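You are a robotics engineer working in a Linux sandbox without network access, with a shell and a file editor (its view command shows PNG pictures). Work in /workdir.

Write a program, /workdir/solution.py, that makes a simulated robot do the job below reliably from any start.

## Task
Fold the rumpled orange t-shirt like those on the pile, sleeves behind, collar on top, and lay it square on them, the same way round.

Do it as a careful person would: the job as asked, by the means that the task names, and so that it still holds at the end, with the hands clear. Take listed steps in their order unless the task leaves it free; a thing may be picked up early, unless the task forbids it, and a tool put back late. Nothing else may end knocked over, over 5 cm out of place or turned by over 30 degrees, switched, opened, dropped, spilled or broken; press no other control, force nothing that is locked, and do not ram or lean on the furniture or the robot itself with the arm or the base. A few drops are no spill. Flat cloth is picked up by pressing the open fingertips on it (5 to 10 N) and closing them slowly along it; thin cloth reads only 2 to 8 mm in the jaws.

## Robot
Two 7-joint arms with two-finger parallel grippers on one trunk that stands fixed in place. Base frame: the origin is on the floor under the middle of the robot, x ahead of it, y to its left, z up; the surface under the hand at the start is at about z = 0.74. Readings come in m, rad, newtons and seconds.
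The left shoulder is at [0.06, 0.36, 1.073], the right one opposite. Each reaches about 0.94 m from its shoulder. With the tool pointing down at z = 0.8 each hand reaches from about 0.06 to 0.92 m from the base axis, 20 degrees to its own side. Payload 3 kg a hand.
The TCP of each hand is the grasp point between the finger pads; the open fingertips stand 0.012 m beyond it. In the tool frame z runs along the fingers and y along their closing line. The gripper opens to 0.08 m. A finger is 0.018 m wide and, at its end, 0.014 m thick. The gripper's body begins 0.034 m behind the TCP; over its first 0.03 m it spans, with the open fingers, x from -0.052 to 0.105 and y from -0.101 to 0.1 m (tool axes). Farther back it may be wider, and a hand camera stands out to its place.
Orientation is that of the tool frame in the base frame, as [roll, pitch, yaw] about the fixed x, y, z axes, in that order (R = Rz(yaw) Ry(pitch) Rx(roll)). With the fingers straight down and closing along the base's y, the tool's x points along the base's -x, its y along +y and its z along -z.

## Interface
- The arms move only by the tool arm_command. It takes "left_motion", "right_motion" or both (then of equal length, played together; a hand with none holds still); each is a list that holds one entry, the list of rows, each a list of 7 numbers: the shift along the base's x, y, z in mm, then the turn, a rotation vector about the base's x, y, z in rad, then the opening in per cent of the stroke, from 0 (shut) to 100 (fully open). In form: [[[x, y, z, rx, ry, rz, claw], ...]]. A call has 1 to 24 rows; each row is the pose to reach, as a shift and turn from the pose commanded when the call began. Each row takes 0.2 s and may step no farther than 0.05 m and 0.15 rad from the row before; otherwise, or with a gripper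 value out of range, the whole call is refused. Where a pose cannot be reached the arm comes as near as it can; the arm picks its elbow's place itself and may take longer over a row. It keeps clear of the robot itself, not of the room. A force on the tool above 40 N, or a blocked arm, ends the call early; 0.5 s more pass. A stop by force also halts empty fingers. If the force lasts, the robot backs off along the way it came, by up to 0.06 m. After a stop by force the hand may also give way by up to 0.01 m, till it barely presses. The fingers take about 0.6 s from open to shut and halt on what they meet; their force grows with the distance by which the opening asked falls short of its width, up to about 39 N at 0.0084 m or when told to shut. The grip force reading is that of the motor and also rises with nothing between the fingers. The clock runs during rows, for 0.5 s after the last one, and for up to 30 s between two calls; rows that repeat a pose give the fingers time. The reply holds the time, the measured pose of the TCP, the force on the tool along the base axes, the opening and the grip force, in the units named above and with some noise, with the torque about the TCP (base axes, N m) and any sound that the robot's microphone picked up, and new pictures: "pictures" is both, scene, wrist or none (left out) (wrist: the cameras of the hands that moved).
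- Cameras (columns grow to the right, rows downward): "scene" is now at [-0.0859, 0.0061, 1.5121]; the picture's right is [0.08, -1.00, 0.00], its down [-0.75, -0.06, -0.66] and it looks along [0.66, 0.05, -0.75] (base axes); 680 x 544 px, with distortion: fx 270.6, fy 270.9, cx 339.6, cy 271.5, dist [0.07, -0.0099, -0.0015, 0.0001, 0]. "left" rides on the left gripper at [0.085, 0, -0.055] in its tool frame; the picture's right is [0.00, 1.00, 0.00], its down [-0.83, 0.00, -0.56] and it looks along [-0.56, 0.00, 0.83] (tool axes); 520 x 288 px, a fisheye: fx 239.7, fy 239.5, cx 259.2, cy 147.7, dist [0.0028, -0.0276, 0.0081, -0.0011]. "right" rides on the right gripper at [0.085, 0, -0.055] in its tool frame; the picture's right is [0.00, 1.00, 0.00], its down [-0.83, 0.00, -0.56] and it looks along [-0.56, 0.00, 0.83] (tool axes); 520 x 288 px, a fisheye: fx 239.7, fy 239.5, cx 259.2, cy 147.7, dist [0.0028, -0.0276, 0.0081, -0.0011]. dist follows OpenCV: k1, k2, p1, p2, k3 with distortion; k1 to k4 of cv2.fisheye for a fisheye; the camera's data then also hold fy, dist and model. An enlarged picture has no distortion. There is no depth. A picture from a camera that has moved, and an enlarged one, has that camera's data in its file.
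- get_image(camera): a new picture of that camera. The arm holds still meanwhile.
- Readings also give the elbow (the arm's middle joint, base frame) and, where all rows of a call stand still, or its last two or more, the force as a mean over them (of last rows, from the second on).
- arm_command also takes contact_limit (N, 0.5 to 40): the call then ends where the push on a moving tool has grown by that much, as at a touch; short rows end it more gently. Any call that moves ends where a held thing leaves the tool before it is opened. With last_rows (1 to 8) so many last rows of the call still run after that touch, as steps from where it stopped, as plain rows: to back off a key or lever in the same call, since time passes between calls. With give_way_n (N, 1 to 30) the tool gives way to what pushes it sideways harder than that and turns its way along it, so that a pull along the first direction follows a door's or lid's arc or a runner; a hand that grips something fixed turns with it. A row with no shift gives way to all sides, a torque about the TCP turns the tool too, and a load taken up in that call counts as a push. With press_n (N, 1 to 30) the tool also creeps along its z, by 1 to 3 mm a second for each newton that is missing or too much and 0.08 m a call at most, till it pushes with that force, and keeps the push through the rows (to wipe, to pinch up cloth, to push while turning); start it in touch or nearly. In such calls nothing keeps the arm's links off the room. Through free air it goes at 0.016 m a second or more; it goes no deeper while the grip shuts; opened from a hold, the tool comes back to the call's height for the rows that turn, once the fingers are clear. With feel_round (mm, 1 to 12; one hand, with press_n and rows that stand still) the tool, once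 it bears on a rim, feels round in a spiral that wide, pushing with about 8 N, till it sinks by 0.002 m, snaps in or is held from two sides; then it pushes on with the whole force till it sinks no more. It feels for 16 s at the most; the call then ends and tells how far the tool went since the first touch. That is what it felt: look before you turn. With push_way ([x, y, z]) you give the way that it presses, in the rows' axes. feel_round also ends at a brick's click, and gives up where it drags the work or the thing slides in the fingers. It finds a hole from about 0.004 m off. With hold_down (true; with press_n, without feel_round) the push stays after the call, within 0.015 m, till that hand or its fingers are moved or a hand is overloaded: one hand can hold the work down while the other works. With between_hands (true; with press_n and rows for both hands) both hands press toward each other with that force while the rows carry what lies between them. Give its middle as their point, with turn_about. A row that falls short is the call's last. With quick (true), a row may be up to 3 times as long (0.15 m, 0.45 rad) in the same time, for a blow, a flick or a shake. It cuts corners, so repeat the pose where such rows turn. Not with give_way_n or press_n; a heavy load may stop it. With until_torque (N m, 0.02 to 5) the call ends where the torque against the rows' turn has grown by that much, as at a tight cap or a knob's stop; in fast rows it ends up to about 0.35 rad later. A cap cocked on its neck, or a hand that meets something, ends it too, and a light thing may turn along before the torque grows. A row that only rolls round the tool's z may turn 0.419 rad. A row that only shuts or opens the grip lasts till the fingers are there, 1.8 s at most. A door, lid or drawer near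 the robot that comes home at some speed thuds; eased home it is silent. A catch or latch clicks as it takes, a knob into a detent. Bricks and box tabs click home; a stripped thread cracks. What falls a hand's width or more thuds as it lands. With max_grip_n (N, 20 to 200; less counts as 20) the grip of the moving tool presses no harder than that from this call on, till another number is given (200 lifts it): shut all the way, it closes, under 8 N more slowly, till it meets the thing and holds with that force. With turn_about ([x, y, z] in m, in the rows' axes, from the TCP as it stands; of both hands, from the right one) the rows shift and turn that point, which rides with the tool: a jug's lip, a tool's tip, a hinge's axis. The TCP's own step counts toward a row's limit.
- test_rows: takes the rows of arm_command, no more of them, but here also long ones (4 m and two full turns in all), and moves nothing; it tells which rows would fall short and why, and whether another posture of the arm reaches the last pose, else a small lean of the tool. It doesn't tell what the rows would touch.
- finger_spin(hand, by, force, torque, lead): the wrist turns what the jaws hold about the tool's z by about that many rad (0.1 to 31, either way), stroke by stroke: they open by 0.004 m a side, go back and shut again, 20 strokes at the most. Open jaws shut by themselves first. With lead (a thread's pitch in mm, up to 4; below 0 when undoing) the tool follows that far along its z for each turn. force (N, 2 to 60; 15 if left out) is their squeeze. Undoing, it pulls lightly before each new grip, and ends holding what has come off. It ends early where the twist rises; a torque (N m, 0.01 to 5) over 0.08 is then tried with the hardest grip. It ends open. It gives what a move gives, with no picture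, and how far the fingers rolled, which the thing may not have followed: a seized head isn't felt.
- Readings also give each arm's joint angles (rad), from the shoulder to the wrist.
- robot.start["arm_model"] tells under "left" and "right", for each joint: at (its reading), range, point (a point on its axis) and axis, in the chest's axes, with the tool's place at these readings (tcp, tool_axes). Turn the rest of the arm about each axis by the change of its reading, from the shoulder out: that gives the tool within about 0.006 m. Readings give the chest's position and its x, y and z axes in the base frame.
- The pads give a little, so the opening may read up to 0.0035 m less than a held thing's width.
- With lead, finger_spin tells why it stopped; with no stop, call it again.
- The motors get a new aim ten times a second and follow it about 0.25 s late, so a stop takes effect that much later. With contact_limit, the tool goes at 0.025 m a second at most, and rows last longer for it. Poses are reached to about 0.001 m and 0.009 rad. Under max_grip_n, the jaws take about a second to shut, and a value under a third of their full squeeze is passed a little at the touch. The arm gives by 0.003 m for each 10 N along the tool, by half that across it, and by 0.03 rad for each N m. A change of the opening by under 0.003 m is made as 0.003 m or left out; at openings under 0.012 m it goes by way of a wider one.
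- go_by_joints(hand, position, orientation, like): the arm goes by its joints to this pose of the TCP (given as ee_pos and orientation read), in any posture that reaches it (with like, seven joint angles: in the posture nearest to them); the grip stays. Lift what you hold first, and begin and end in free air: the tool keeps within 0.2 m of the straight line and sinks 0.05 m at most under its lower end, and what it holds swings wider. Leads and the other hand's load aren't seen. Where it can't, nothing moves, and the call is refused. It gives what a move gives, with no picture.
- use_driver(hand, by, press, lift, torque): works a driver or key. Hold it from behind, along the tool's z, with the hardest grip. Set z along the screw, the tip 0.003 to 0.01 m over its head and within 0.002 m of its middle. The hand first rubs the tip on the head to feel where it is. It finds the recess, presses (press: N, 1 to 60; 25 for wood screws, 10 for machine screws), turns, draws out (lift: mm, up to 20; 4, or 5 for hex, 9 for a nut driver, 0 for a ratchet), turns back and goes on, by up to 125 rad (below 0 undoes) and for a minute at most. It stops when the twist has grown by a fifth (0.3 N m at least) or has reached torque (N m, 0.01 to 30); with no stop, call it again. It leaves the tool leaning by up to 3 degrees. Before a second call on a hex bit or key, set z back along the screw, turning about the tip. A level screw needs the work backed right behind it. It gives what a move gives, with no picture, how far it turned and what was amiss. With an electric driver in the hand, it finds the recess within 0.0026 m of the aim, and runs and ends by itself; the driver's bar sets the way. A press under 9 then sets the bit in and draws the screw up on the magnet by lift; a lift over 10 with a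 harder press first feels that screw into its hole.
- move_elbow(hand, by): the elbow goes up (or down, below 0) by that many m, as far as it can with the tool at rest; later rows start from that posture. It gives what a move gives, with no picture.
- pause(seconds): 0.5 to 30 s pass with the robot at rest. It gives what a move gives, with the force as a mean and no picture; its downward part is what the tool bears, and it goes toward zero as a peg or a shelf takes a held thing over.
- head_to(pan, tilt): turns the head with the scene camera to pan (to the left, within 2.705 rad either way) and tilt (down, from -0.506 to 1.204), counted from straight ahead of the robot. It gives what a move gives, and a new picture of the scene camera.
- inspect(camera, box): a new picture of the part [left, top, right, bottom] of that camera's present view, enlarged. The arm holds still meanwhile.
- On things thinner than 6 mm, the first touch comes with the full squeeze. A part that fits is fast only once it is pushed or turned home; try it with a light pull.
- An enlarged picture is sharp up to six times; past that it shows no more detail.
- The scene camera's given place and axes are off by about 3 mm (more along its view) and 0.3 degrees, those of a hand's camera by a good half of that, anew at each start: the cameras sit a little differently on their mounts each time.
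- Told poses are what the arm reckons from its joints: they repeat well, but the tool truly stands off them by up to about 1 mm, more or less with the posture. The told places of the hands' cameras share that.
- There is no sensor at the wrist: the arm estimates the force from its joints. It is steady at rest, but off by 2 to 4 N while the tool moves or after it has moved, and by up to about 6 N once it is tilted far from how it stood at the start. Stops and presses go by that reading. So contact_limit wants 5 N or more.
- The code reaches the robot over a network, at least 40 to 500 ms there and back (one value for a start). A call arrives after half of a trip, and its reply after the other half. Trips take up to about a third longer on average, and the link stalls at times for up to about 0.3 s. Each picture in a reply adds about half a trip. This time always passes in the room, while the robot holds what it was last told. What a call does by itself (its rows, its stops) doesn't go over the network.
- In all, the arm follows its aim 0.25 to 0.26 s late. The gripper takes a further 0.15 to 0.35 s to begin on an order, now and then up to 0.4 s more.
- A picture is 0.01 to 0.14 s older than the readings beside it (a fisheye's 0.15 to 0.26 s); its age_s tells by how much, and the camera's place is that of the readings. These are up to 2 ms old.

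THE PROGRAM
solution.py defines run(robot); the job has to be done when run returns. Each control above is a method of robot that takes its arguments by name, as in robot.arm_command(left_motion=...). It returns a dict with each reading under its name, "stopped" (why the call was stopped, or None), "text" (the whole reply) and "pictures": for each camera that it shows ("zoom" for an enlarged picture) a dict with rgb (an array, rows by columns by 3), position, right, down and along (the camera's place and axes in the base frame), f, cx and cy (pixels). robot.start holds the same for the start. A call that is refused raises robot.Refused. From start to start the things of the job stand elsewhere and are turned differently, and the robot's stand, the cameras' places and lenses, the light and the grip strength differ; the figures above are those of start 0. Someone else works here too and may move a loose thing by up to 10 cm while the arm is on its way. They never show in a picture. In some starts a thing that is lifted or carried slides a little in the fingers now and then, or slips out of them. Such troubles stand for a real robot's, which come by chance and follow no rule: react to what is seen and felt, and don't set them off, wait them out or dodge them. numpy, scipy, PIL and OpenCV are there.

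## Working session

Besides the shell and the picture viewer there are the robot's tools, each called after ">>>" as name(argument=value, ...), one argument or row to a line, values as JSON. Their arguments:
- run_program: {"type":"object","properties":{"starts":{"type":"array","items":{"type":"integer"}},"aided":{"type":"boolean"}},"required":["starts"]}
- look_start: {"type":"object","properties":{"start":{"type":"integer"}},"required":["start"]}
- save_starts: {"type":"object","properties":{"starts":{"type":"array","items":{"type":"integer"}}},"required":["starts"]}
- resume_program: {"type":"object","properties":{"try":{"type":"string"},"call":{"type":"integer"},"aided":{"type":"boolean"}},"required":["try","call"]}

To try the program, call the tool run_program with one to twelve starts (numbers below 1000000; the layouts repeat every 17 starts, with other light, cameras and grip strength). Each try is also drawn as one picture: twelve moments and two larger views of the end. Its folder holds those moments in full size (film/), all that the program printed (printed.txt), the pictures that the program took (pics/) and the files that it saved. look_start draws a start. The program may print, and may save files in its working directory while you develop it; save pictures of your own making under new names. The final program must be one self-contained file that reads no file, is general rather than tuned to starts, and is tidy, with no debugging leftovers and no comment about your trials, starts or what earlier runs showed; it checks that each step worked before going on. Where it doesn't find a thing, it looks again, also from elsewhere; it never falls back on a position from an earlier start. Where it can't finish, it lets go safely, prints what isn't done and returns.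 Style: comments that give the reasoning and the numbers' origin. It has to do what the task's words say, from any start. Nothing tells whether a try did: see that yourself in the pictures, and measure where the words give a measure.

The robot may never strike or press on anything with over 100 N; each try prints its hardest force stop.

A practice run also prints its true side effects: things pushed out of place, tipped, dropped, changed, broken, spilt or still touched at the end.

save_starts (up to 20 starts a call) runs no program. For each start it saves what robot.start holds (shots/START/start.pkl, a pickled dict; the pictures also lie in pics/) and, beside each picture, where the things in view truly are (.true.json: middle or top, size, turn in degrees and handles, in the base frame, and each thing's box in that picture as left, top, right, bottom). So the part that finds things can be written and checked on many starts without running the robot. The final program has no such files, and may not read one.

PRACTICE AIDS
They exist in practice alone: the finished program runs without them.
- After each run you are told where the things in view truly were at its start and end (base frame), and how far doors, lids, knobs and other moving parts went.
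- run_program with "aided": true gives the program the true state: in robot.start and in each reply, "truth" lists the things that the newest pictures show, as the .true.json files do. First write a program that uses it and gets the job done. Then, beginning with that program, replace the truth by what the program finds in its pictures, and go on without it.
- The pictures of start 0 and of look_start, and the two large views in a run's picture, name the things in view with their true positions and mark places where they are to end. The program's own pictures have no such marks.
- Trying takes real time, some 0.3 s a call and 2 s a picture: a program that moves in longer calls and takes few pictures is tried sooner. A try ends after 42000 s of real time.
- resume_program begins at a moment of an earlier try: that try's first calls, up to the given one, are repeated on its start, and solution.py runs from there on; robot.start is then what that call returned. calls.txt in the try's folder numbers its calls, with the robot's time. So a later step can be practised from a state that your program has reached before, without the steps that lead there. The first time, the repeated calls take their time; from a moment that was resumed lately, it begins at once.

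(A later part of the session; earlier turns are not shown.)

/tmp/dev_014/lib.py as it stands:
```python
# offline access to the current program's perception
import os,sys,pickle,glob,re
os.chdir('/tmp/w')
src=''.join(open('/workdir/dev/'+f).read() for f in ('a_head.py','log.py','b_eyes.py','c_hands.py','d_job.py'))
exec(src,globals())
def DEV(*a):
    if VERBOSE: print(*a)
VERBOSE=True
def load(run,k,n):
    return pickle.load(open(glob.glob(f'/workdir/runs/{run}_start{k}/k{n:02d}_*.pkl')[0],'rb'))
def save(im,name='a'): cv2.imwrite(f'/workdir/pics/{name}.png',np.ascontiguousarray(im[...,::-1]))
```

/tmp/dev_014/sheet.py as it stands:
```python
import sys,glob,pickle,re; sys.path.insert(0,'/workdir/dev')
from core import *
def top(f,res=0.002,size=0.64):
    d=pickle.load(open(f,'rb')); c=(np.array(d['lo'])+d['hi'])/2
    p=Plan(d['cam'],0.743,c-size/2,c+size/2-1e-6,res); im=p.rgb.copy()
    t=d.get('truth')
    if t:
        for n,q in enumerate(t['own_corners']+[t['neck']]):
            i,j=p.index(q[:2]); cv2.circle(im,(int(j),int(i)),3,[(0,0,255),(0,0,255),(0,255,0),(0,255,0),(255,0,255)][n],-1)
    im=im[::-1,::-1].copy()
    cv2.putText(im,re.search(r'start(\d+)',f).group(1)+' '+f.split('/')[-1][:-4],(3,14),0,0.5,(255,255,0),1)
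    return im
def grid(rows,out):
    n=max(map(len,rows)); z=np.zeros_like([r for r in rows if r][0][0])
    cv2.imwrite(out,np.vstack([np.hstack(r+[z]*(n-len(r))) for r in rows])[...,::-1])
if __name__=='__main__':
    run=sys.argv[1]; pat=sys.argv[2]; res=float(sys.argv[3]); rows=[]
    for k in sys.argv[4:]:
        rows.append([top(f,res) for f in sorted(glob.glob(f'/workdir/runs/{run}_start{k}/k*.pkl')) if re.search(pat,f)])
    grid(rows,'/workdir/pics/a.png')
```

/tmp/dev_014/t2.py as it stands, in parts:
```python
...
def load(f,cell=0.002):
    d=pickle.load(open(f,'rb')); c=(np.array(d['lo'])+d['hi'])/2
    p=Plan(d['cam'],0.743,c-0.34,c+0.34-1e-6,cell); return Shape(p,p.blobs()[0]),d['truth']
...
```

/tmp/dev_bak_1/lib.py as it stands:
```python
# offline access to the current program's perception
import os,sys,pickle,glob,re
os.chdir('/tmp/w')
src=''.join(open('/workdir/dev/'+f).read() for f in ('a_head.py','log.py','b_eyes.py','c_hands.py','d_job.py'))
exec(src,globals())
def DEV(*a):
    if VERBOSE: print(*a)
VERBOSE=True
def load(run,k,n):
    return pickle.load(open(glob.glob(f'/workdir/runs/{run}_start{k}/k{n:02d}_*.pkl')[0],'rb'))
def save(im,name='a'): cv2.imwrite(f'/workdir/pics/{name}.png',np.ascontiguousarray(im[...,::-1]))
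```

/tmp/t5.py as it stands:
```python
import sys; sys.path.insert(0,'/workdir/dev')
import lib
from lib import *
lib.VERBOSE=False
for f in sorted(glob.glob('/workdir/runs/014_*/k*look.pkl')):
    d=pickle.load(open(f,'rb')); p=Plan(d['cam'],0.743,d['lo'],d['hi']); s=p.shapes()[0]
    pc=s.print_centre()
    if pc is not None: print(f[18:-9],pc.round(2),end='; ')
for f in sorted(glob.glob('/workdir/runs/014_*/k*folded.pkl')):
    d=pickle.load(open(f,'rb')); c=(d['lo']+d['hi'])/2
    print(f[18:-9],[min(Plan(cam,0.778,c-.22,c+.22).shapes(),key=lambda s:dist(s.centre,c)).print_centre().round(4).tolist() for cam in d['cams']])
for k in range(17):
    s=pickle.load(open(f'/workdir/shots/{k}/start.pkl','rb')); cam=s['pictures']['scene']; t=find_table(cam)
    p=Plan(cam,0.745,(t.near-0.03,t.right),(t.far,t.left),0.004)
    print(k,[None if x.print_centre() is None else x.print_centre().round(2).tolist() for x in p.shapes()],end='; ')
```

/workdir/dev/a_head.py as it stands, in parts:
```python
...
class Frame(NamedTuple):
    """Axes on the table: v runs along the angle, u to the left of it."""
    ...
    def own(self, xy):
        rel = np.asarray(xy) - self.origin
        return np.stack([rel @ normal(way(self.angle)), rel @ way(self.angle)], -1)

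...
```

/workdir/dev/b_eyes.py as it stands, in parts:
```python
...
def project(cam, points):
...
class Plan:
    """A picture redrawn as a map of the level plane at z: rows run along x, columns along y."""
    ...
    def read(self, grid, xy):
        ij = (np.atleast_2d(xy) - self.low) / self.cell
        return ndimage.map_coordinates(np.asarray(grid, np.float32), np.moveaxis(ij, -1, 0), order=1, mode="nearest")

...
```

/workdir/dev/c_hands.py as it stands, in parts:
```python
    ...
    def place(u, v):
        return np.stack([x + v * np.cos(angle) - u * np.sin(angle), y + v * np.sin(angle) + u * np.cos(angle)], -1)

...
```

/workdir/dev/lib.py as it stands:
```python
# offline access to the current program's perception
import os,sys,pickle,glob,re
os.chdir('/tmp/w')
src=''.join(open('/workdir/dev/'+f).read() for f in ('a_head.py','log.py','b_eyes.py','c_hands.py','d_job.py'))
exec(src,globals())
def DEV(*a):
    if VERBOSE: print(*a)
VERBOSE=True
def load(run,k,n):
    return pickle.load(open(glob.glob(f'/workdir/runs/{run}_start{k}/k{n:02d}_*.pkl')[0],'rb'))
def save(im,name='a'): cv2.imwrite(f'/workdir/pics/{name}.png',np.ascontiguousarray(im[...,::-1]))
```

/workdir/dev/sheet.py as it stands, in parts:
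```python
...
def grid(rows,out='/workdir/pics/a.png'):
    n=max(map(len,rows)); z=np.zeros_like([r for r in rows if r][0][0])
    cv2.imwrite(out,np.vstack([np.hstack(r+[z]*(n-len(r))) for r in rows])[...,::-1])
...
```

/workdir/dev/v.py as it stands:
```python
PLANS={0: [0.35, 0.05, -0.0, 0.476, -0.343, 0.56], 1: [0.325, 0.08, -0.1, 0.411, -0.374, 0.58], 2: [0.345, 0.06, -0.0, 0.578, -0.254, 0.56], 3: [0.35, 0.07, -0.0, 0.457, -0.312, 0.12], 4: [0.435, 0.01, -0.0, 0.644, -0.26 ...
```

```bash
cd /workdir; python3 - <<'EOF'
import glob,re,pickle
for d in sorted(glob.glob('runs/030_start*')+glob.glob('runs/034_start*')):
    L=[l for l in open(d+'/full.txt').read().split('\n')]
    i=[k for k,l in enumerate(L) if l.startswith('lift')]
    if not i: continue
    out=[]
    prev=[l for l in L[:i[0]] if ' rows ' in l][-1]
    for l in [prev]+L[i[0]:]:
        m=re.search(r'\| l (\[.*?\]).*?lean=([\d.]+).*?q=(\[.*?\])',l)
        if m:
            q=m[3].replace(' ','')
            if not out or out[-1]!=q: out.append(q)
    print(d[5:],re.search(r'\| l (\[.*?\])',prev)[1],*out[:6])
s=pickle.load(open(glob.glob('shots/*/start.pkl')[0],'rb'))
for j in s['arm_model']['left']['joints'] if 'joints' in s['arm_model']['left'] else [s['arm_model']['left']]: print(j)
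EOF
```

```text
030_start34 [0.3852, 0.1303, 0.7568] [0.2,0.4,0.3,2.6,-0.8,0.2,-0.4] [-0.3,0.1,0.6,1.7,0.2,1.3,-1.3] [0.5,0.6,0.7,1.1,-0.4,1.3,0.1] [0.6,0.7,0.7,1.4,-0.4,0.8,0.4] [0.4,1.0,0.6,1.5,-0.4,0.6,0.1] [-0.8,-0.3,0.7,2.2,0.2,1.1,-0.7]
030_start35 [0.3713, 0.1381, 0.7562] [0.5,0.4,0.0,2.7,-0.2,0.1,-0.9] [0.3,0.1,0.1,1.7,0.3,1.3,-1.4] [0.3,0.1,0.1,1.7,0.3,1.4,-1.4] [0.7,0.3,0.4,1.3,-0.2,1.2,0.1] [1.0,0.6,0.4,1.6,-0.1,0.7,0.3] [0.7,0.8,0.4,1.7,-0.0,0.4,-0.0]
030_start36 [0.3822, 0.1288, 0.7563] [0.5,0.4,0.1,2.7,-0.3,0.1,-0.7] [0.2,0.1,0.1,1.7,0.3,1.3,-1.3] [0.5,0.3,0.3,1.4,-0.0,1.2,-0.2] [0.6,0.4,0.4,1.8,0.1,0.7,-0.0] [0.4,0.8,0.3,1.7,0.2,0.5,-0.4] [-0.1,-0.2,0.1,2.2,0.0,1.1,-0.5]
030_start37 [0.3931, 0.096, 0.7561] [0.4,0.4,0.2,2.6,-0.5,0.2,-0.5] [-0.0,0.1,0.4,1.7,0.2,1.3,-1.2] [0.5,0.5,0.5,1.1,-0.1,1.3,-0.4] [0.5,0.4,0.6,1.9,0.1,0.7,-0.4] [0.5,0.9,0.5,1.5,-0.0,0.7,-0.6] [-0.2,-0.2,0.2,2.2,0.0,1.1,-0.6]
030_start40 [0.4344, 0.2726, 0.756] [2.1,-0.7,-2.2,2.6,-1.4,0.6,-1.0] [2.4,-0.7,-1.6,1.4,-0.4,1.6,-1.5] [2.6,-0.3,-2.2,1.4,-0.0,1.6,-1.7] [2.6,-0.3,-2.1,1.4,-0.0,1.6,-1.7] [2.9,-0.8,-1.6,1.3,-0.7,1.5,-0.7] [2.9,-0.8,-1.6,1.3,-0.6,1.5,-0.7]
030_start41 [0.3902, 0.1747, 0.757] [0.5,0.3,0.0,2.7,-0.1,0.1,-1.1] [0.2,0.1,0.0,1.6,0.3,1.4,-1.5] [0.2,0.1,0.0,1.7,0.3,1.4,-1.5] [0.5,0.6,0.1,1.0,0.2,1.1,-1.0] [0.5,0.4,0.2,1.8,0.4,1.0,-1.0] [0.4,1.1,0.1,1.1,0.3,1.0,-1.2]
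030_start42 [0.3827, 0.1395, 0.7566] [0.5,0.4,0.1,2.7,-0.2,0.1,-0.8] [0.2,0.1,0.1,1.7,0.3,1.3,-1.3] [0.7,0.5,0.2,1.1,-0.0,1.2,-0.2] [0.8,0.5,0.3,1.6,0.1,0.7,-0.1] [0.6,0.9,0.3,1.5,0.2,0.6,-0.5] [0.0,-0.2,-0.0,2.2,-0.0,1.1,-0.5]
030_start46 [0.3993, 0.185, 0.7561] [0.4,0.4,0.0,2.7,-0.2,0.1,-1.2] [0.2,0.1,0.1,1.6,0.3,1.4,-1.5] [0.5,0.5,0.2,1.1,0.1,1.4,-0.8] [0.6,0.2,0.3,2.0,0.4,0.9,-0.8] [0.6,1.0,0.2,1.3,0.3,0.9,-1.0] [0.1,-0.2,-0.2,2.2,-0.0,1.1,-0.5]
030_start48 [0.3954, 0.1796, 0.7568] [0.4,0.4,0.0,2.7,-0.1,0.1,-1.0] [0.2,0.1,-0.0,1.7,0.3,1.4,-1.4] [0.2,0.1,-0.0,1.7,0.3,1.3,-1.4] [0.2,0.1,-0.0,1.7,0.3,1.4,-1.4] [0.7,0.5,0.2,1.0,0.1,1.4,-0.9] [0.7,0.2,0.3,2.0,0.4,0.9,-0.9]
030_start49 [0.3871, 0.1595, 0.7567] [0.4,0.4,0.0,2.7,-0.2,0.1,-0.9] [0.2,0.0,0.1,1.7,0.3,1.3,-1.4] [0.2,0.0,0.1,1.7,0.3,1.4,-1.4] [0.6,0.5,0.3,1.1,-0.0,1.3,-0.5] [0.6,0.4,0.4,1.8,0.2,0.8,-0.5] [0.6,0.9,0.3,1.4,0.2,0.7,-0.7]
030_start50 [0.3701, 0.131, 0.7563] [0.8,0.4,-0.1,2.7,0.3,0.1,-1.2] [0.7,0.1,-0.4,1.7,0.3,1.3,-1.4] [0.9,0.5,-0.3,1.0,0.4,1.4,-1.1] [1.1,0.2,-0.2,2.0,0.5,1.0,-1.1] [0.9,1.0,-0.2,1.2,0.6,1.1,-1.3] [0.8,-0.2,-0.7,2.2,-0.2,1.1,-0.3]
034_start17 [0.3741, 0.1014, 0.758] [2.7,-0.7,-2.4,2.5,-1.6,0.1,0.1] [2.2,-0.7,-1.4,1.7,-0.5,1.4,-0.8] [2.2,-0.3,-1.7,1.7,-0.0,1.3,-1.1] [2.9,-0.8,-1.6,1.4,-0.8,1.4,0.0] [2.9,-0.8,-1.6,1.4,-0.8,1.4,-0.0] [2.7,-1.2,-1.9,2.0,-1.3,1.1,0.3]
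034_start20 [0.378, 0.1485, 0.7567] [0.5,0.4,0.0,2.7,-0.1,0.1,-0.9] [0.3,0.0,-0.1,1.8,0.4,1.3,-1.5] [0.7,0.5,0.1,1.2,0.3,1.3,-1.0] [0.7,0.2,0.3,2.1,0.6,0.8,-1.1] [0.6,1.1,0.2,1.1,0.5,1.2,-1.2] [0.2,-0.2,-0.3,2.2,-0.1,1.1,-0.5]Traceback (most recent call last):
  File "<stdin>", line 13, in <module>
TypeError: 'NoneType' object is not subscriptable
```

```bash
cd /workdir; grep -v "^      T" runs/030_start40/full.txt | grep -E "^(site|survey|HOLD|MISHAP|FLAT|strip|loading|lift|RESTART|NOT DONE|   !!|   elbow|   untwist|ROPE)" | cut -c1-230; python3 dev/t5.py 2>&1 | tail -20
```

```text
site 0.361 0.23 -0.6 0.162
survey [ 0.236  0.936 -0.644  0.756] 0.7401 [ 0.002  -0.0063  0.    ]
HOLD rope 0 
ROPE left [0.585 0.168] [-0.99  0.13]
HOLD ends -0.11 
   !! stopped in row 5 (left hand): the force on the tool changed by as much as was asked; the commanded pose now lies on the row's line, as far along as the tool got | stopped in row 5 (left hand): the force on the tool changed b
HOLD hem -1.59 
HOLD hem -0.09 
   elbow right [0.754, -0.258, -0.742, 2.201, -0.19, 1.147, -0.391]
   elbow now [0.754, -0.258, -0.742, 2.201, -0.19, 1.147, -0.389] None t: 126.5
   untwist right [-0.019, -0.187, -0.021, 2.206, 0.0, 1.127, -0.539]
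HOLD rope 0 
ROPE left [0.801 0.108] [-1.    0.01]
HOLD ends -0.01 
   !! stopped in row 6 (left hand): the force on the tool changed by as much as was asked; the commanded pose now lies on the row's line, as far along as the tool got | stopped in row 6 (left hand): the force on the tool changed b
   elbow left [-0.831, -0.262, 0.737, 2.206, 0.187, 1.133, -0.693]
   elbow now [-0.096, -0.19, 0.054, 2.21, 0.003, 1.121, -0.55] None t: 184.7
HOLD rope 0 
ROPE left [0.607 0.101] [-1.    0.07]
HOLD ends -0.1 
   !! stopped in row 6 (right hand): the force on the tool changed by as much as was asked; the commanded pose now lies on the row's line, as far along as the tool got | stopped in row 6 (right hand): the force on the tool changed
HOLD sleeves 0.63 
   !! stopped in row 4 (right hand): the force on the tool changed by as much as was asked; the commanded pose now lies on the row's line, as far along as the tool got | stopped in row 4 (right hand): the force on the tool changed
HOLD hem 0.17 
MISHAP the cloth isn't in the jaws
HOLD hem 0.16 
   !! stopped in row 14 (right hand): the force on the tool passed its limit at 50 N (the readings are from after the stop); the commanded pose is now the measured one | stops so far: 1, the hardest at 50 N / stopped in row 14 (ri
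MISHAP stopped in row 14 (right hand): the force on the tool passed its limit at 50 N (the readings are from after the stop); the commanded pose is now the measured one
HOLD rope 0 
ROPE left [0.755 0.127] [-1.   -0.06]
   elbow left [-0.906, -0.283, 0.806, 2.203, 0.22, 1.145, -0.71]
   elbow now [-0.572, -0.22, 0.503, 2.208, 0.113, 1.129, -0.627] None t: 323.2
HOLD ends -0.07 
   !! stopped in row 6 (right hand): the force on the tool changed by as much as was asked; the commanded pose now lies on the row's line, as far along as the tool got | stops so far: 1, the hardest at 50 N / stopped in row 6 (rig
   elbow right [0.927, -0.323, -0.89, 2.21, -0.283, 1.152, -0.323]
   elbow now [0.794, -0.279, -0.775, 2.213, -0.223, 1.14, -0.368] None t: 350.0
   untwist right [-0.012, -0.195, -0.026, 2.217, -0.012, 1.117, -0.536]
HOLD sleeves -0.69 
   !! stopped in row 5 (right hand): the force on the tool changed by as much as was asked; the commanded pose now lies on the row's line, as far along as the tool got | stops so far: 1, the hardest at 50 N / stopped in row 5 (rig
   elbow left [-0.878, -0.274, 0.778, 2.206, 0.211, 1.141, -0.705]
   elbow now [-0.473, -0.209, 0.407, 2.21, 0.091, 1.126, -0.611] None t: 381.1
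HOLD hem -0.24 
FLAT 404.7
strip [[90, 88, 86, 82, 84, 88, 91, 93], [90, 87, 91, 88, 88, 86, 97, 101]]
loading 0.0 0.0 0.0 far 0.7
lift 0.075 -0.066 0.002 [0.0033, 0.0026]
   elbow left [2.386, -0.707, -1.62, 1.422, -0.435, 1.634, -1.484]
   elbow now [2.613, -0.34, -2.157, 1.445, -0.014, 1.553, -1.747] None t: 502.2
   !! None | left hand out of reach, approached as far as the arm can: row 7 (row 7: joint 1 at its end (1 is at the shoulder); short by 0.041 m and 0.052 rad) / stops so far: 1, the hardest at 50 N
RESTART a hand fell short of its place
   elbow left [1.468, -0.848, -1.206, 2.155, -0.782, 1.422, 0.059]
   elbow now [0.091, -0.197, -0.126, 2.215, -0.017, 1.121, -0.525] None t: 530.5
NOT DONE a hand fell short of its place
Traceback (most recent call last):
  File "/workdir/dev/t5.py", line 13, in <module>
    g=j.loading_place(st); j.pile=j.pile.moved(g)
TypeError: Job.loading_place() missing 1 required positional argument: 'lying'
```

```bash
cd /workdir; cat dev/show.py dev/sheet.py dev/t5.py dev/fake2.py; python3 - <<'EOF'
import glob,re,ast,numpy as np
for d in sorted(glob.glob('runs/030_start*')+glob.glob('runs/034_start*')):
    L=open(d+'/full.txt').read().split('\n'); T=None; fl=None
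    for l in L:
        if l.startswith('      T'):
            m=re.match(r"\s+T (\[\[.*\]\]) (\[.*?\]) (\S+) (\S+)",l); T=(np.array(ast.literal_eval(m[1])),np.array(ast.literal_eval(m[2])),m[3],m[4])
        if l.startswith('   flat'): fl=l
        if l.startswith('site'): site=l
        if l.startswith('FLAT'):
            c=T[0]; print(d[5:],site,'|',fl,'hem',np.linalg.norm(c[0]-c[1]).round(3),'sleeves',np.linalg.norm(c[2]-c[3]).round(3),T[2],T[3], 'rounds',sum(x.startswith('HOLD') for x in L))
EOF
```

```text
# show.py FOLDER cell_px columns [from]: plans (raw for *_raw) of all kept pictures
import sys; sys.path.insert(0,'/workdir/dev')
from sheet import *
def raw(f,n):
    im=pickle.load(open(f,'rb'))['cam']['rgb']; k=n/max(im.shape[:2]); im=cv2.resize(im,None,fx=k,fy=k,interpolation=cv2.INTER_AREA)
    out=np.zeros((n,n,3),np.uint8); out[:im.shape[0],:im.shape[1]]=im[:n,:n]; cv2.putText(out,f.split('/')[-1][:-4],(3,14),0,0.5,(255,255,0),1); return out
def tile(f,n,size):
    return raw(f,n) if 'raw' in f else top(f,size/n,size,False)
if __name__=='__main__':
    n=int(sys.argv[2]); c=int(sys.argv[3]); size=float(sys.argv[4]) if len(sys.argv)>4 else 0.56
    fs=[f for r in sys.argv[1].split(',') for f in sorted(glob.glob(f'/workdir/runs/{r}*/k*.pkl'))[int(sys.argv[5]) if len(sys.argv)>5 else 0:]]
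    ims=[tile(f,n,size) for f in fs]; grid([ims[i:i+c] for i in range(0,len(ims),c)])
    print([(f.split('/')[-1][:3],(pickle.load(open(f,'rb')).get('truth') or {}).get('top_z')) for f in fs])
import sys,glob,pickle,re; sys.path.insert(0,'/workdir/dev')
from lib import *
def top(f,res=0.002,size=0.64,dots=True):
    d=pickle.load(open(f,'rb')); z=0.743
    if 'lo' in d: c=(np.array(d['lo'])+d['hi'])/2
    else: c=np.array(d['pile'][0][0]); z=0.79
    if 'folded' in f and d.get('truth'): z=0.76 if d['truth']['centre'][2]<0.775 else 0.795
    p=Plan(d['cam'],z,c-size/2,c+size/2-1e-6,res); im=p.rgb.copy()
    t=d.get('truth')
    if t and dots:
        for n,q in enumerate(t['own_corners']+[t['neck']]):
            i,j=(q[:2]-p.low)/res; cv2.circle(im,(int(j),int(i)),2,[(0,0,255),(0,0,255),(0,255,0),(0,255,0),(255,0,255)][n],-1)
    if z>0.77 and d.get('pile'):
        xy,yaw,_=d['pile'][0]; q=Frame(np.array(xy),math.radians(yaw+90)).place(mirrored([(1,1),(1,-1)])*[.189/2,.229/2])
        cv2.polylines(im,[((q-p.low)/res)[:,::-1].astype(np.int32)],True,(0,255,255),1)
    im=im[::-1,::-1].copy()
    cv2.putText(im,re.search(r'start(\d+)',f).group(1)+' '+f.split('/')[-1][:-4],(3,14),0,0.5,(255,255,0),1)
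    return im
def grid(rows,out='/workdir/pics/a.png'):
    n=max(map(len,rows)); z=np.zeros_like([r for r in rows if r][0][0])
    cv2.imwrite(out,np.vstack([np.hstack(r+[z]*(n-len(r))) for r in rows])[...,::-1])
def after(run,k,mark):
    s=open(f'/workdir/runs/{run}_start{k}/full.txt').read()
    return max([int(n) for n in re.findall(r'keep (\d+)',s[:s.index(mark)])]) if mark in s else 99
if __name__=='__main__':
    # sheet.py RUN regex[@MARK] res[,size] starts...
    run=sys.argv[1]; pat,_,mark=sys.argv[2].partition('@'); a=[float(v) for v in sys.argv[3].split(',')]; rows=[]
    for k in sys.argv[4:]:
        n0=after(run,k,mark) if mark else 0
        rows.append([top(f,*a) for f in sorted(glob.glob(f'/workdir/runs/{run}_start{k}/k*.pkl')) if re.search(pat,f) and int(f.split('/')[-1][1:3])>=n0])
    grid(rows)
import sys; sys.path.insert(0,'/workdir/dev')
from lib import *
import lib,types,pickle
lib.VERBOSE=False
P={0:(.529,-.428,32),1:(.411,-.374,33),2:(.582,-.482,-30),3:(.452,-.391,-14),4:(.706,-.412,16),5:(.585,-.509,-23),6:(.465,-.196,-9),7:(.615,-.278,-33),8:(.568,-.41,-5),9:(.461,-.435,-9),10:(.588,-.36,-23),11:(.639,-.433,6),12:(.525,-.298,-3),13:(.496,-.285,12),14:(.458,-.356,-25),15:(.497,-.406,-19),16:(.411,-.428,-31)}
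out={}
for k,(x,y,a) in P.items():
    j=Job.__new__(Job); j.top=.74; j.table=Table(NEAR[k],NEAR[k]+.7,-.7,.7)
    f=Frame(np.array([x,y]),math.radians(a)); j.pile=Folded(f,np.array([.177,.213]),.775,f.place([0,-.056]),None)
    site=choose_site(j.table,j.pile)
    c=site.place(np.array([(.095,0),(.095,.44),(-.095,.44),(-.095,0),(.095,0)]))
    st=types.SimpleNamespace(rim=sampled(c))
    g=j.loading_place(st); j.pile=j.pile.moved(g)
    spots=[Spot(site.place([u,.015]),way(site.angle),False) for u in (.074,-.074)]
    gp=j.grip_pair(spots,askew=0)
    out[k]=[*site.origin.round(3).tolist(),round(site.angle,2),*g.origin.round(3).tolist(),round(float(g.angle),2)]
    print(k,'site',site.origin.round(2),round(site.angle,1),'slide',round(dist(g.origin,f.origin),2),'turn',round(g.angle-f.angle,2),'to',g.origin.round(2),round(g.angle,2),'far',stretch('left',g.place([.074,.085])).round(3),'near',stretch('right',g.place([-.074,-.12])).round(3),'gap',j.pile.beyond(st.rim).min().round(3),gp and {h:(round(float(np.linalg.norm(q.pose.lean)),2),round(float(q.pose.yaw-site.angle),2)) for h,q in gp.items()})
open('/workdir/dev/v.py','w').write('PLANS=%r\n'%out)
"""Kinematic stand-in with a drawn shirt that goes through the stages."""
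import sys,pickle,json,runpy,os
sys.path.insert(0,'/workdir/dev')
from fake import Fake,Refused,R
exec(open('/workdir/dev/a_head.py').read()+open('/workdir/dev/b_eyes.py').read())
NEAR={0:.285,1:.19,2:.28,3:.235,4:.44,5:.24,6:.24,7:.285,8:.24,9:.29,10:.29,11:.39,12:.29,13:.24,14:.24,15:.24,16:.19}
FULL=mirrored([(0,0),HEM_CORNER,(0.161,0.25),(0.2,0.249),SLEEVE_TIP,(0.144,0.392),(0.125,0.399),(0.08,0.414),NECK_BASE,(0.049,0.433),(0.034,0.425),(0.018,0.421),(0,0.42)])
RECT=lambda w,l:mirrored([(w/2,l/2),(w/2,-l/2)])
DISC=lambda r:way(np.arange(0,6.28,0.3)).T*r
class F2(Fake):
    def __init__(s,k):
        super().__init__(k); s.table=find_table(s.start['pictures']['scene']); T=s.start['truth']
        p=[t for t in T if 'yaw' in t][0]; s.pile=Frame(np.array(p['centre'][:2]),math.radians(p['yaw']+90))
        c=np.array([t for t in T if 'neck' in t][0]['centre'][:2]); s.cloth=[(c+DISC(0.1),0.743,None)]; s.stage='heap'; s.shut={h:False for h in HANDS}; s.minfar=9
    def draw(s,cam):
        im=np.full(cam['rgb'].shape,60,np.uint8); t=s.table
        def poly(p,z,col):
            p=sampled(np.vstack([p,p[:1]]),0.004); cv2.fillPoly(im,[np.round(project(cam,np.c_[p,np.full(len(p),z)])*16).astype(np.int32)],col,cv2.LINE_AA,4)
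        if cam.get('model')=='fisheye': im[:]=(170,160,140)
        else: poly(np.array([[t.near,t.right],[t.far,t.right],[t.far,t.left],[t.near,t.left]]),0.74,(170,160,140))
        O=(160,72,35)
        for z in(0.742,0.76,0.782): poly(s.pile.place(RECT(0.189,0.229)),z,O)
        poly(s.pile.place(DISC(0.044)+[0,-0.059]),0.782,(220,210,200))
        for p,z,pr in s.cloth:
            poly(p,z,O)
            if pr is not None: poly(pr+DISC(0.044),z,(220,210,200))
        return {**cam,'rgb':im}
    def cam(s,name):
        c=dict(s.start['pictures'][name])
        if name!='scene':
            r=R.from_euler('xyz',s.r[name+'_orientation'])
            c.update(position=s.r[name+'_ee_pos']+r.apply([0.085,0,-0.055]),right=r.apply([0,1,0]),down=r.apply(unit([-0.83,0,-0.56])),along=r.apply(unit([-0.56,0,0.83])))
        return c
    def get_image(s,camera): return {'pictures':{camera:s.draw(s.cam(camera))},'stopped':None}
    def head_to(s,pan,tilt): return {**s.r,'pictures':{'scene':s.draw(s.cam('scene'))}}
    def inspect(s,camera,box):
        assert box[2]>box[0] and box[3]>box[1]
        c=s.cam(camera); k=min(680/(box[2]-box[0]+8),545/(box[3]-box[1]+8)); c.pop('dist'); c.pop('model')
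        c.update(f=c['f']*k,fy=c['f']*k,cx=(c['cx']-box[0]+4)*k,cy=(c['cy']-box[1]+4)*k)
        return {'pictures':{'zoom':s.draw(c)},'stopped':None}
    def move_elbow(s,**k): return s.r
    def go_by_joints(s,**k): return s.r
    def arm_command(s,**kw):
        before={h:np.array(s.r[h+'_ee_pos'][:2]) for h in HANDS}
        p0=np.array(s.r['right_ee_pos']); r0=R.from_euler('xyz',s.r['right_orientation'])
        r=super().arm_command(**kw); rel=[]
        for h in HANDS:
            if h+'_motion' in kw:
                now=kw[h+'_motion'][0][-1][6]<1
                if s.shut[h] and not now: rel.append(h)
                s.shut[h]=now
        L,Rr=before['left'],before['right']; mid=(L+Rr)/2; a=heading(L-Rr)-math.pi/2
        if s.stage=='side2' and all(s.shut.values()) and r['left_ee_pos'][2]>1.1:
            L2,R2=np.array(r['left_ee_pos'][:2]),np.array(r['right_ee_pos'][:2])
            s.cloth=[(Frame((L2+R2)/2,heading(L2-R2)-math.pi/2).place(RECT(0.18,0.24)+[-0.01,0.18]),0.748,None)]; s.stage='packet'
        if 'right_motion' in kw and s.stage in('side2','placed'):
            rows=np.array(kw['right_motion'][0]); P3=p0+rows[:,:3]/1000; low=np.where((P3[:,2]<0.765)&(rows[:,6]>99))[0]
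            if len(low)>6:
                ro=R.from_rotvec(rows[low[-1],3:6])*r0; ang=heading(ro.apply([0,1,0])[:2])-math.pi
                side=np.sign(ro.apply([0,0,1])[:2]@normal(way(ang))); old=s.pile
                s.pile=Frame(P3[low[-1],:2]+side*normal(way(ang))*0.131,wrap(ang)); print('  slid',s.pile)
                if s.stage=='placed': s.cloth=[(s.pile.place(old.own(p)),z,s.pile.place(old.own(pr))) for p,z,pr in s.cloth]
        if not rel:
            s.came=np.array(r['left_ee_pos'][:2])-L; return r
        nxt={'heap':'rope','rope':'diag','diag':'nohem','nohem':'flat','flat':'hem1','hem1':'side1','side1':'hem2','hem2':'side2','side2':'packet','packet':'placed','placed':'placed'}[s.stage]; s.stage=nxt; print('  stage',nxt,r['t'])
        P=FULL.copy(); z=0.743; pr=None
        if nxt=='rope': P=Frame(before[rel[0]],heading(s.came)).place(DISC(1)*[0.07,0.25]-[0,0.23])
        if nxt=='diag': P[:,1]=np.maximum(P[:,1],0.2); P=Frame(mid,a+0.5).place(P-[0.06,0.2])
        if nxt=='nohem': P[:,1]=np.minimum(P[:,1],0.37); P=Frame(mid,a+math.pi).place(P-[0,0.367])
        if nxt=='flat': s.fr=Frame(mid+way(a)*0.024,a+math.pi)
        if nxt in('flat','hem1'): P=s.fr.place(P)
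        if nxt in('side1','hem2'): P[:,0]=np.maximum(P[:,0],-0.092); P=s.fr.place(P)
        if nxt=='side2': P[:,0]=np.clip(P[:,0],-0.092,0.092); P=s.fr.place(P)
        if nxt=='packet': f=Frame(mid-way(a)*0.07,a); P=f.place(RECT(0.18,0.22)); z=0.76; pr=f.place([0,-0.055])
        if nxt=='placed': f=s.pile; P=f.place(RECT(0.19,0.22)); z=0.8; pr=f.place([0,-0.055])
        s.cloth=[(P,z,pr)]; return r
if __name__=='__main__':
    os.makedirs('/tmp/fk',exist_ok=True); os.chdir('/tmp/fk')
    for k in [int(a) for a in sys.argv[1:] if a.isdigit()]:
        print('=====',k); runpy.run_path('/workdir/solution.py')['run'](F2(k)); os.system(f'cp full.txt full{k}.txt')
030_start34 site 0.343 0.06 -0.0 0.04 |    flat 2.0 0.9 [-0.008  0.439 -0.027] hem 0.286 sleeves 0.336 0.9 0.777 rounds 7
030_start35 site 0.323 0.07 -0.1 0.38 |    flat 1.8 1.6 [-0.001  0.437  0.03 ] hem 0.295 sleeves 0.316 0.92 0.771 rounds 3
030_start36 site 0.341 0.04 -0.0 0.043 |    flat 1.3 0.9 [-0.001  0.449  0.004] hem 0.303 sleeves 0.326 0.92 0.773 rounds 3
030_start37 site 0.347 0.07 -0.0 0.043 |    flat 4.1 0.9 [0.012 0.433 0.011] hem 0.298 sleeves 0.301 0.9 0.774 rounds 11
030_start40 site 0.361 0.23 -0.6 0.162 |    flat 4.1 1.3 [-0.005  0.437 -0.024] hem 0.276 sleeves 0.359 0.9 0.769 rounds 15
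030_start41 site 0.351 0.1 -0.1 0.05 |    flat 1.7 1.0 [0.004 0.45  0.025] hem 0.307 sleeves 0.313 0.92 0.779 rounds 3
030_start42 site 0.349 0.06 -0.0 0.043 |    flat 1.3 0.9 [ 0.001  0.447 -0.015] hem 0.311 sleeves 0.304 0.94 0.769 rounds 3
030_start46 site 0.347 0.12 -0.2 0.068 |    flat 1.0 0.8 [ 0.002  0.446 -0.012] hem 0.297 sleeves 0.325 0.95 0.77 rounds 3
030_start48 site 0.359 0.11 -0.0 0.069 |    flat 2.3 0.9 [-0.     0.441 -0.007] hem 0.291 sleeves 0.306 0.92 0.768 rounds 4
030_start49 site 0.343 0.07 -0.0 0.048 |    flat 1.2 1.1 [-0.011  0.446  0.007] hem 0.306 sleeves 0.302 0.94 0.772 rounds 3
030_start50 site 0.323 0.03 -0.0 0.218 |    flat 1.6 1.2 [-0.012  0.444  0.034] hem 0.289 sleeves 0.306 0.93 0.775 rounds 3
034_start17 site 0.343 0.06 -0.0 0.04 |    flat 1.3 1.0 [ 0.001  0.441 -0.026] hem 0.305 sleeves 0.33 0.92 0.77 rounds 4
034_start20 site 0.345 0.07 -0.0 0.041 |    flat 1.1 1.2 [-0.002  0.446  0.043] hem 0.303 sleeves 0.308 0.92 0.768 rounds 3
034_start21 site 0.439 0.0 -0.0 0.214 |    flat 1.5 1.0 [-0.004  0.45  -0.002] hem 0.297 sleeves 0.341 0.93 0.778 rounds 3
034_start22 site 0.341 0.04 -0.0 0.043 |    flat 2.4 1.6 [-0.005  0.433  0.031] hem 0.283 sleeves 0.325 0.92 0.771 rounds 3
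034_start26 site 0.347 0.06 -0.0 0.041 |    flat 1.5 0.7 [-0.006  0.449 -0.003] hem 0.31 sleeves 0.352 0.94 0.773 rounds 3
034_start28 site 0.387 0.06 -0.0 0.1 |    flat 0.9 2.1 [-0.007  0.442 -0.004] hem 0.298 sleeves 0.353 0.94 0.771 rounds 3
034_start35 site 0.323 0.07 -0.1 0.38 |    flat 1.3 1.2 [-0.006  0.441  0.025] hem 0.302 sleeves 0.33 0.93 0.766 rounds 3
034_start41 site 0.351 0.1 -0.1 0.05 |    flat 1.0 1.2 [0.    0.446 0.056] hem 0.308 sleeves 0.325 0.92 0.772 rounds 3
034_start42 site 0.349 0.06 -0.0 0.043 |    flat 2.7 0.9 [ 0.001  0.44  -0.032] hem 0.285 sleeves 0.289 0.91 0.778 rounds 4
034_start46 site 0.347 0.12 -0.2 0.068 |    flat 0.9 0.9 [-0.002  0.444  0.011] hem 0.302 sleeves 0.341 0.93 0.774 rounds 3
034_start49 site 0.353 0.07 -0.0 0.05 |    flat 1.5 1.3 [-0.006  0.445  0.026] hem 0.302 sleeves 0.298 0.92 0.773 rounds 3
```

```bash
cd /workdir; cat dev/lib.py; cat > dev/t7.py <<'EOF'
# top views of ends in the pile's frame, with a high-pass version
import sys; sys.path.insert(0,'/workdir/dev')
from sheet import *
def upright(cam,frame,z,cell=0.001,half=0.135):
    g=np.arange(half,-half,-cell); uv=np.stack(np.meshgrid(g,g),-1)
    xy=frame.place(uv); p=project(cam,np.dstack([xy,np.full(xy.shape[:2],z)])).astype(np.float32)
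    return cv2.remap(cam['rgb'],p[...,0],p[...,1],cv2.INTER_CUBIC)
def load(f):
    d=pickle.load(open(f,'rb')); xy,yaw,_=d['pile'][0]; return d,Frame(np.array(xy),math.radians(yaw+90))
if __name__=='__main__':
    tiles=[]
    for r in sys.argv[1:]:
      for dd in sorted(glob.glob(f'/workdir/runs/{r}*')):
        fs=sorted(glob.glob(dd+'/k*_folded.pkl'))
        if 'laid' not in open(dd+'/full.txt').read(): continue
        d,fr=load(fs[-1]); im=upright(d['cams'][0],fr,0.80)
        L=np.log(im[...,0].astype(np.float32)+10); hp=cv2.GaussianBlur(L,(0,0),2)-cv2.GaussianBlur(L,(0,0),8)
        hp=np.repeat(np.clip(128+hp*900,0,255).astype(np.uint8)[...,None],3,2)
        t=d['truth']; n=fr.own(np.array(t['neck'][:2]))
        cv2.putText(im,dd.split('/')[-1].replace('_start',' ')+f" n{n[0]*1000:.0f},{n[1]*1000:.0f} z{t['top_z']}",(3,14),0,0.45,(255,255,0),1)
        tiles+=[im,hp]
    grid([tiles[i:i+6] for i in range(0,len(tiles),6)])
EOF
python3 dev/t7.py 030 034
```

```text
# offline access to the current program's perception
import os,sys,pickle,glob,re
os.chdir('/tmp/w')
src=''.join(open('/workdir/dev/'+f).read() for f in ('a_head.py','log.py','b_eyes.py','c_hands.py','d_job.py'))
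exec(src,globals())
def DEV(*a):
    if VERBOSE: print(*a)
VERBOSE=True
def load(run,k,n):
    return pickle.load(open(glob.glob(f'/workdir/runs/{run}_start{k}/k{n:02d}_*.pkl')[0],'rb'))
def save(im,name='a'): cv2.imwrite(f'/workdir/pics/{name}.png',np.ascontiguousarray(im[...,::-1]))
```

View /workdir/pics/a.png

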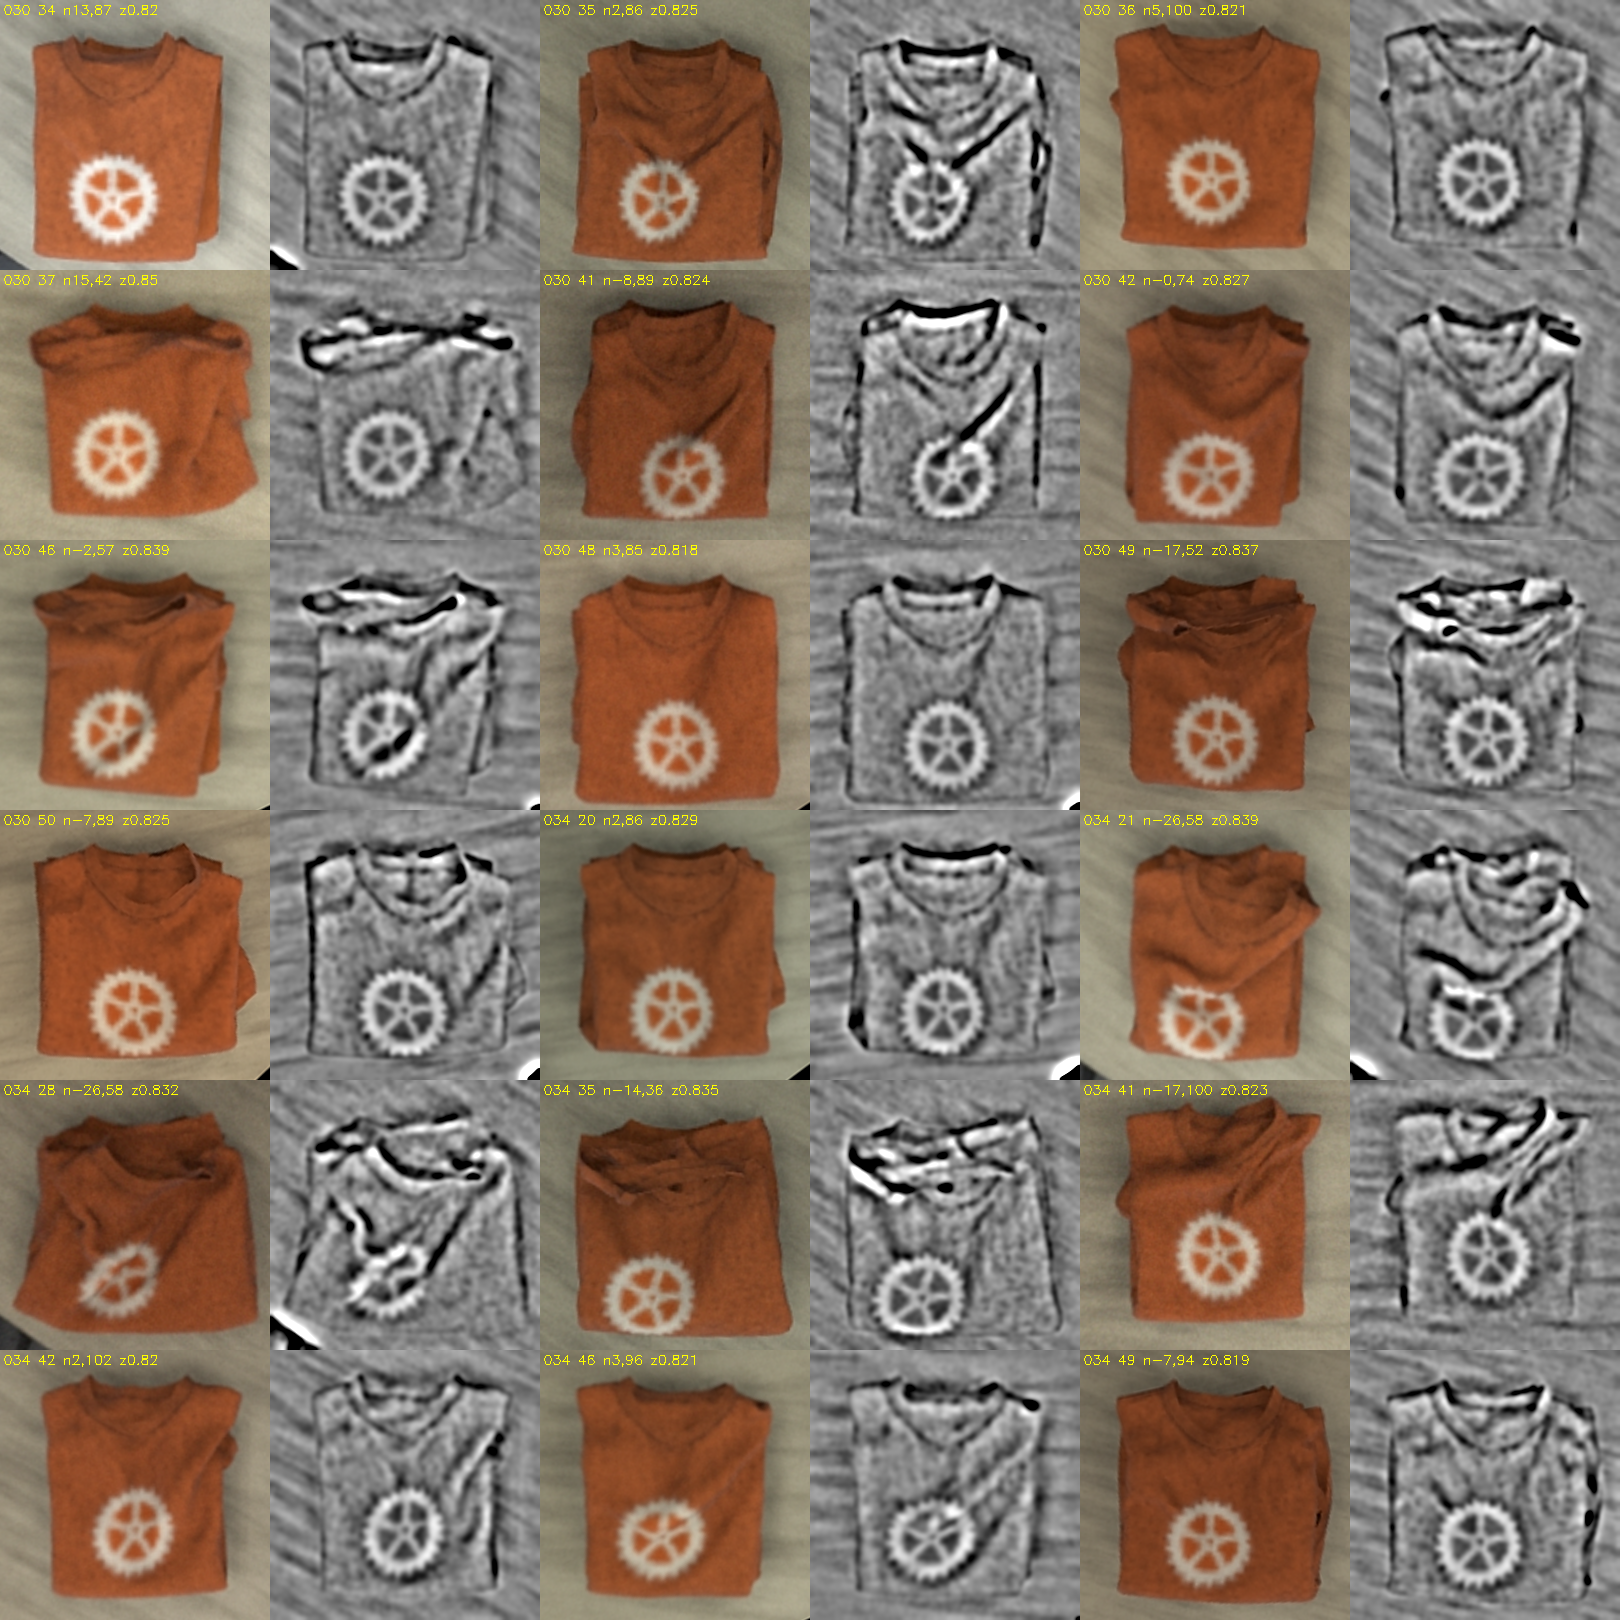

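```bash
cd /workdir; cat > dev/t8.py <<'EOF'
import sys; sys.path.insert(0,'/workdir/dev')
from t7 import *
def creases(plan,frame,vmax=0.07,s1=0.002,s2=0.009):
    cloth=ndimage.binary_erosion(plan.orange,iterations=3).astype(np.float32)
    light=np.log(plan.rgb[...,0]+10.0)
    def blur(s): return ndimage.gaussian_filter(light*cloth,s/plan.cell)/np.maximum(ndimage.gaussian_filter(cloth,s/plan.cell),1e-3)
    hp=blur(s1)-blur(s2); uv=frame.own(plan.xy)
    zone=(cloth>0)&(abs(uv[...,0])<0.07)&(uv[...,1]>-0.085)&(uv[...,1]<vmax)
    return hp[zone]
for r in sys.argv[1:]:
  for dd in sorted(glob.glob(f'/workdir/runs/{r}*')):
    fs=sorted(glob.glob(dd+'/k*_folded.pkl'))
    if 'laid' not in open(dd+'/full.txt').read(): continue
    out=[]
    for f,z in ((fs[-1],0.8),(fs[-2],0.776)):
        d,fr=load(f)
        hs=[creases(Plan(c,z,fr.origin-0.17,fr.origin+0.17),fr) for c in d['cams']]
        h=np.concatenate(hs); out.append(f"rms {h.std():.3f} p1 {-np.percentile(h,1):.3f} p3 {-np.percentile(h,3):.3f}")
    d,fr=load(fs[-1]); t=d['truth']; n=fr.own(np.array(t['neck'][:2]))
    print(dd[-11:],f"n{n[0]*1000:4.0f},{n[1]*1000:4.0f} z{t['top_z']:.3f}",' | pile '.join(out))
EOF
python3 dev/t8.py 030 034
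```

```text
030_start34 n  13,  87 z0.820 rms 0.030 p1 0.074 p3 0.053 | pile rms 0.028 p1 0.095 p3 0.076
030_start35 n   2,  86 z0.825 rms 0.059 p1 0.198 p3 0.146 | pile rms 0.031 p1 0.104 p3 0.080
030_start36 n   5, 100 z0.821 rms 0.030 p1 0.084 p3 0.064 | pile rms 0.029 p1 0.102 p3 0.078
030_start37 n  15,  42 z0.850 rms 0.044 p1 0.114 p3 0.082 | pile rms 0.026 p1 0.088 p3 0.069
030_start41 n  -8,  89 z0.824 rms 0.051 p1 0.208 p3 0.111 | pile rms 0.029 p1 0.098 p3 0.075
030_start42 n  -0,  74 z0.827 rms 0.050 p1 0.144 p3 0.105 | pile rms 0.028 p1 0.095 p3 0.073
030_start46 n  -2,  57 z0.839 rms 0.056 p1 0.175 p3 0.118 | pile rms 0.028 p1 0.094 p3 0.073
030_start48 n   3,  85 z0.818 rms 0.029 p1 0.083 p3 0.064 | pile rms 0.028 p1 0.091 p3 0.073
030_start49 n -17,  52 z0.837 rms 0.066 p1 0.204 p3 0.147 | pile rms 0.029 p1 0.098 p3 0.075
030_start50 n  -7,  89 z0.825 rms 0.038 p1 0.101 p3 0.079 | pile rms 0.030 p1 0.102 p3 0.077
034_start20 n   2,  86 z0.829 rms 0.033 p1 0.082 p3 0.064 | pile rms 0.029 p1 0.099 p3 0.077
034_start21 n -26,  58 z0.839 rms 0.058 p1 0.191 p3 0.133 | pile rms 0.028 p1 0.094 p3 0.075
034_start28 n -26,  58 z0.832 rms 0.066 p1 0.205 p3 0.159 | pile rms 0.028 p1 0.092 p3 0.075
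034_start35 n -14,  36 z0.835 rms 0.060 p1 0.210 p3 0.132 | pile rms 0.030 p1 0.098 p3 0.077
034_start41 n -17, 100 z0.823 rms 0.057 p1 0.200 p3 0.142 | pile rms 0.030 p1 0.095 p3 0.074
034_start42 n   2, 102 z0.820 rms 0.032 p1 0.088 p3 0.069 | pile rms 0.029 p1 0.097 p3 0.075
034_start46 n   3,  96 z0.821 rms 0.035 p1 0.094 p3 0.076 | pile rms 0.028 p1 0.095 p3 0.074
034_start49 n  -7,  94 z0.819 rms 0.035 p1 0.100 p3 0.078 | pile rms 0.030 p1 0.100 p3 0.077
```

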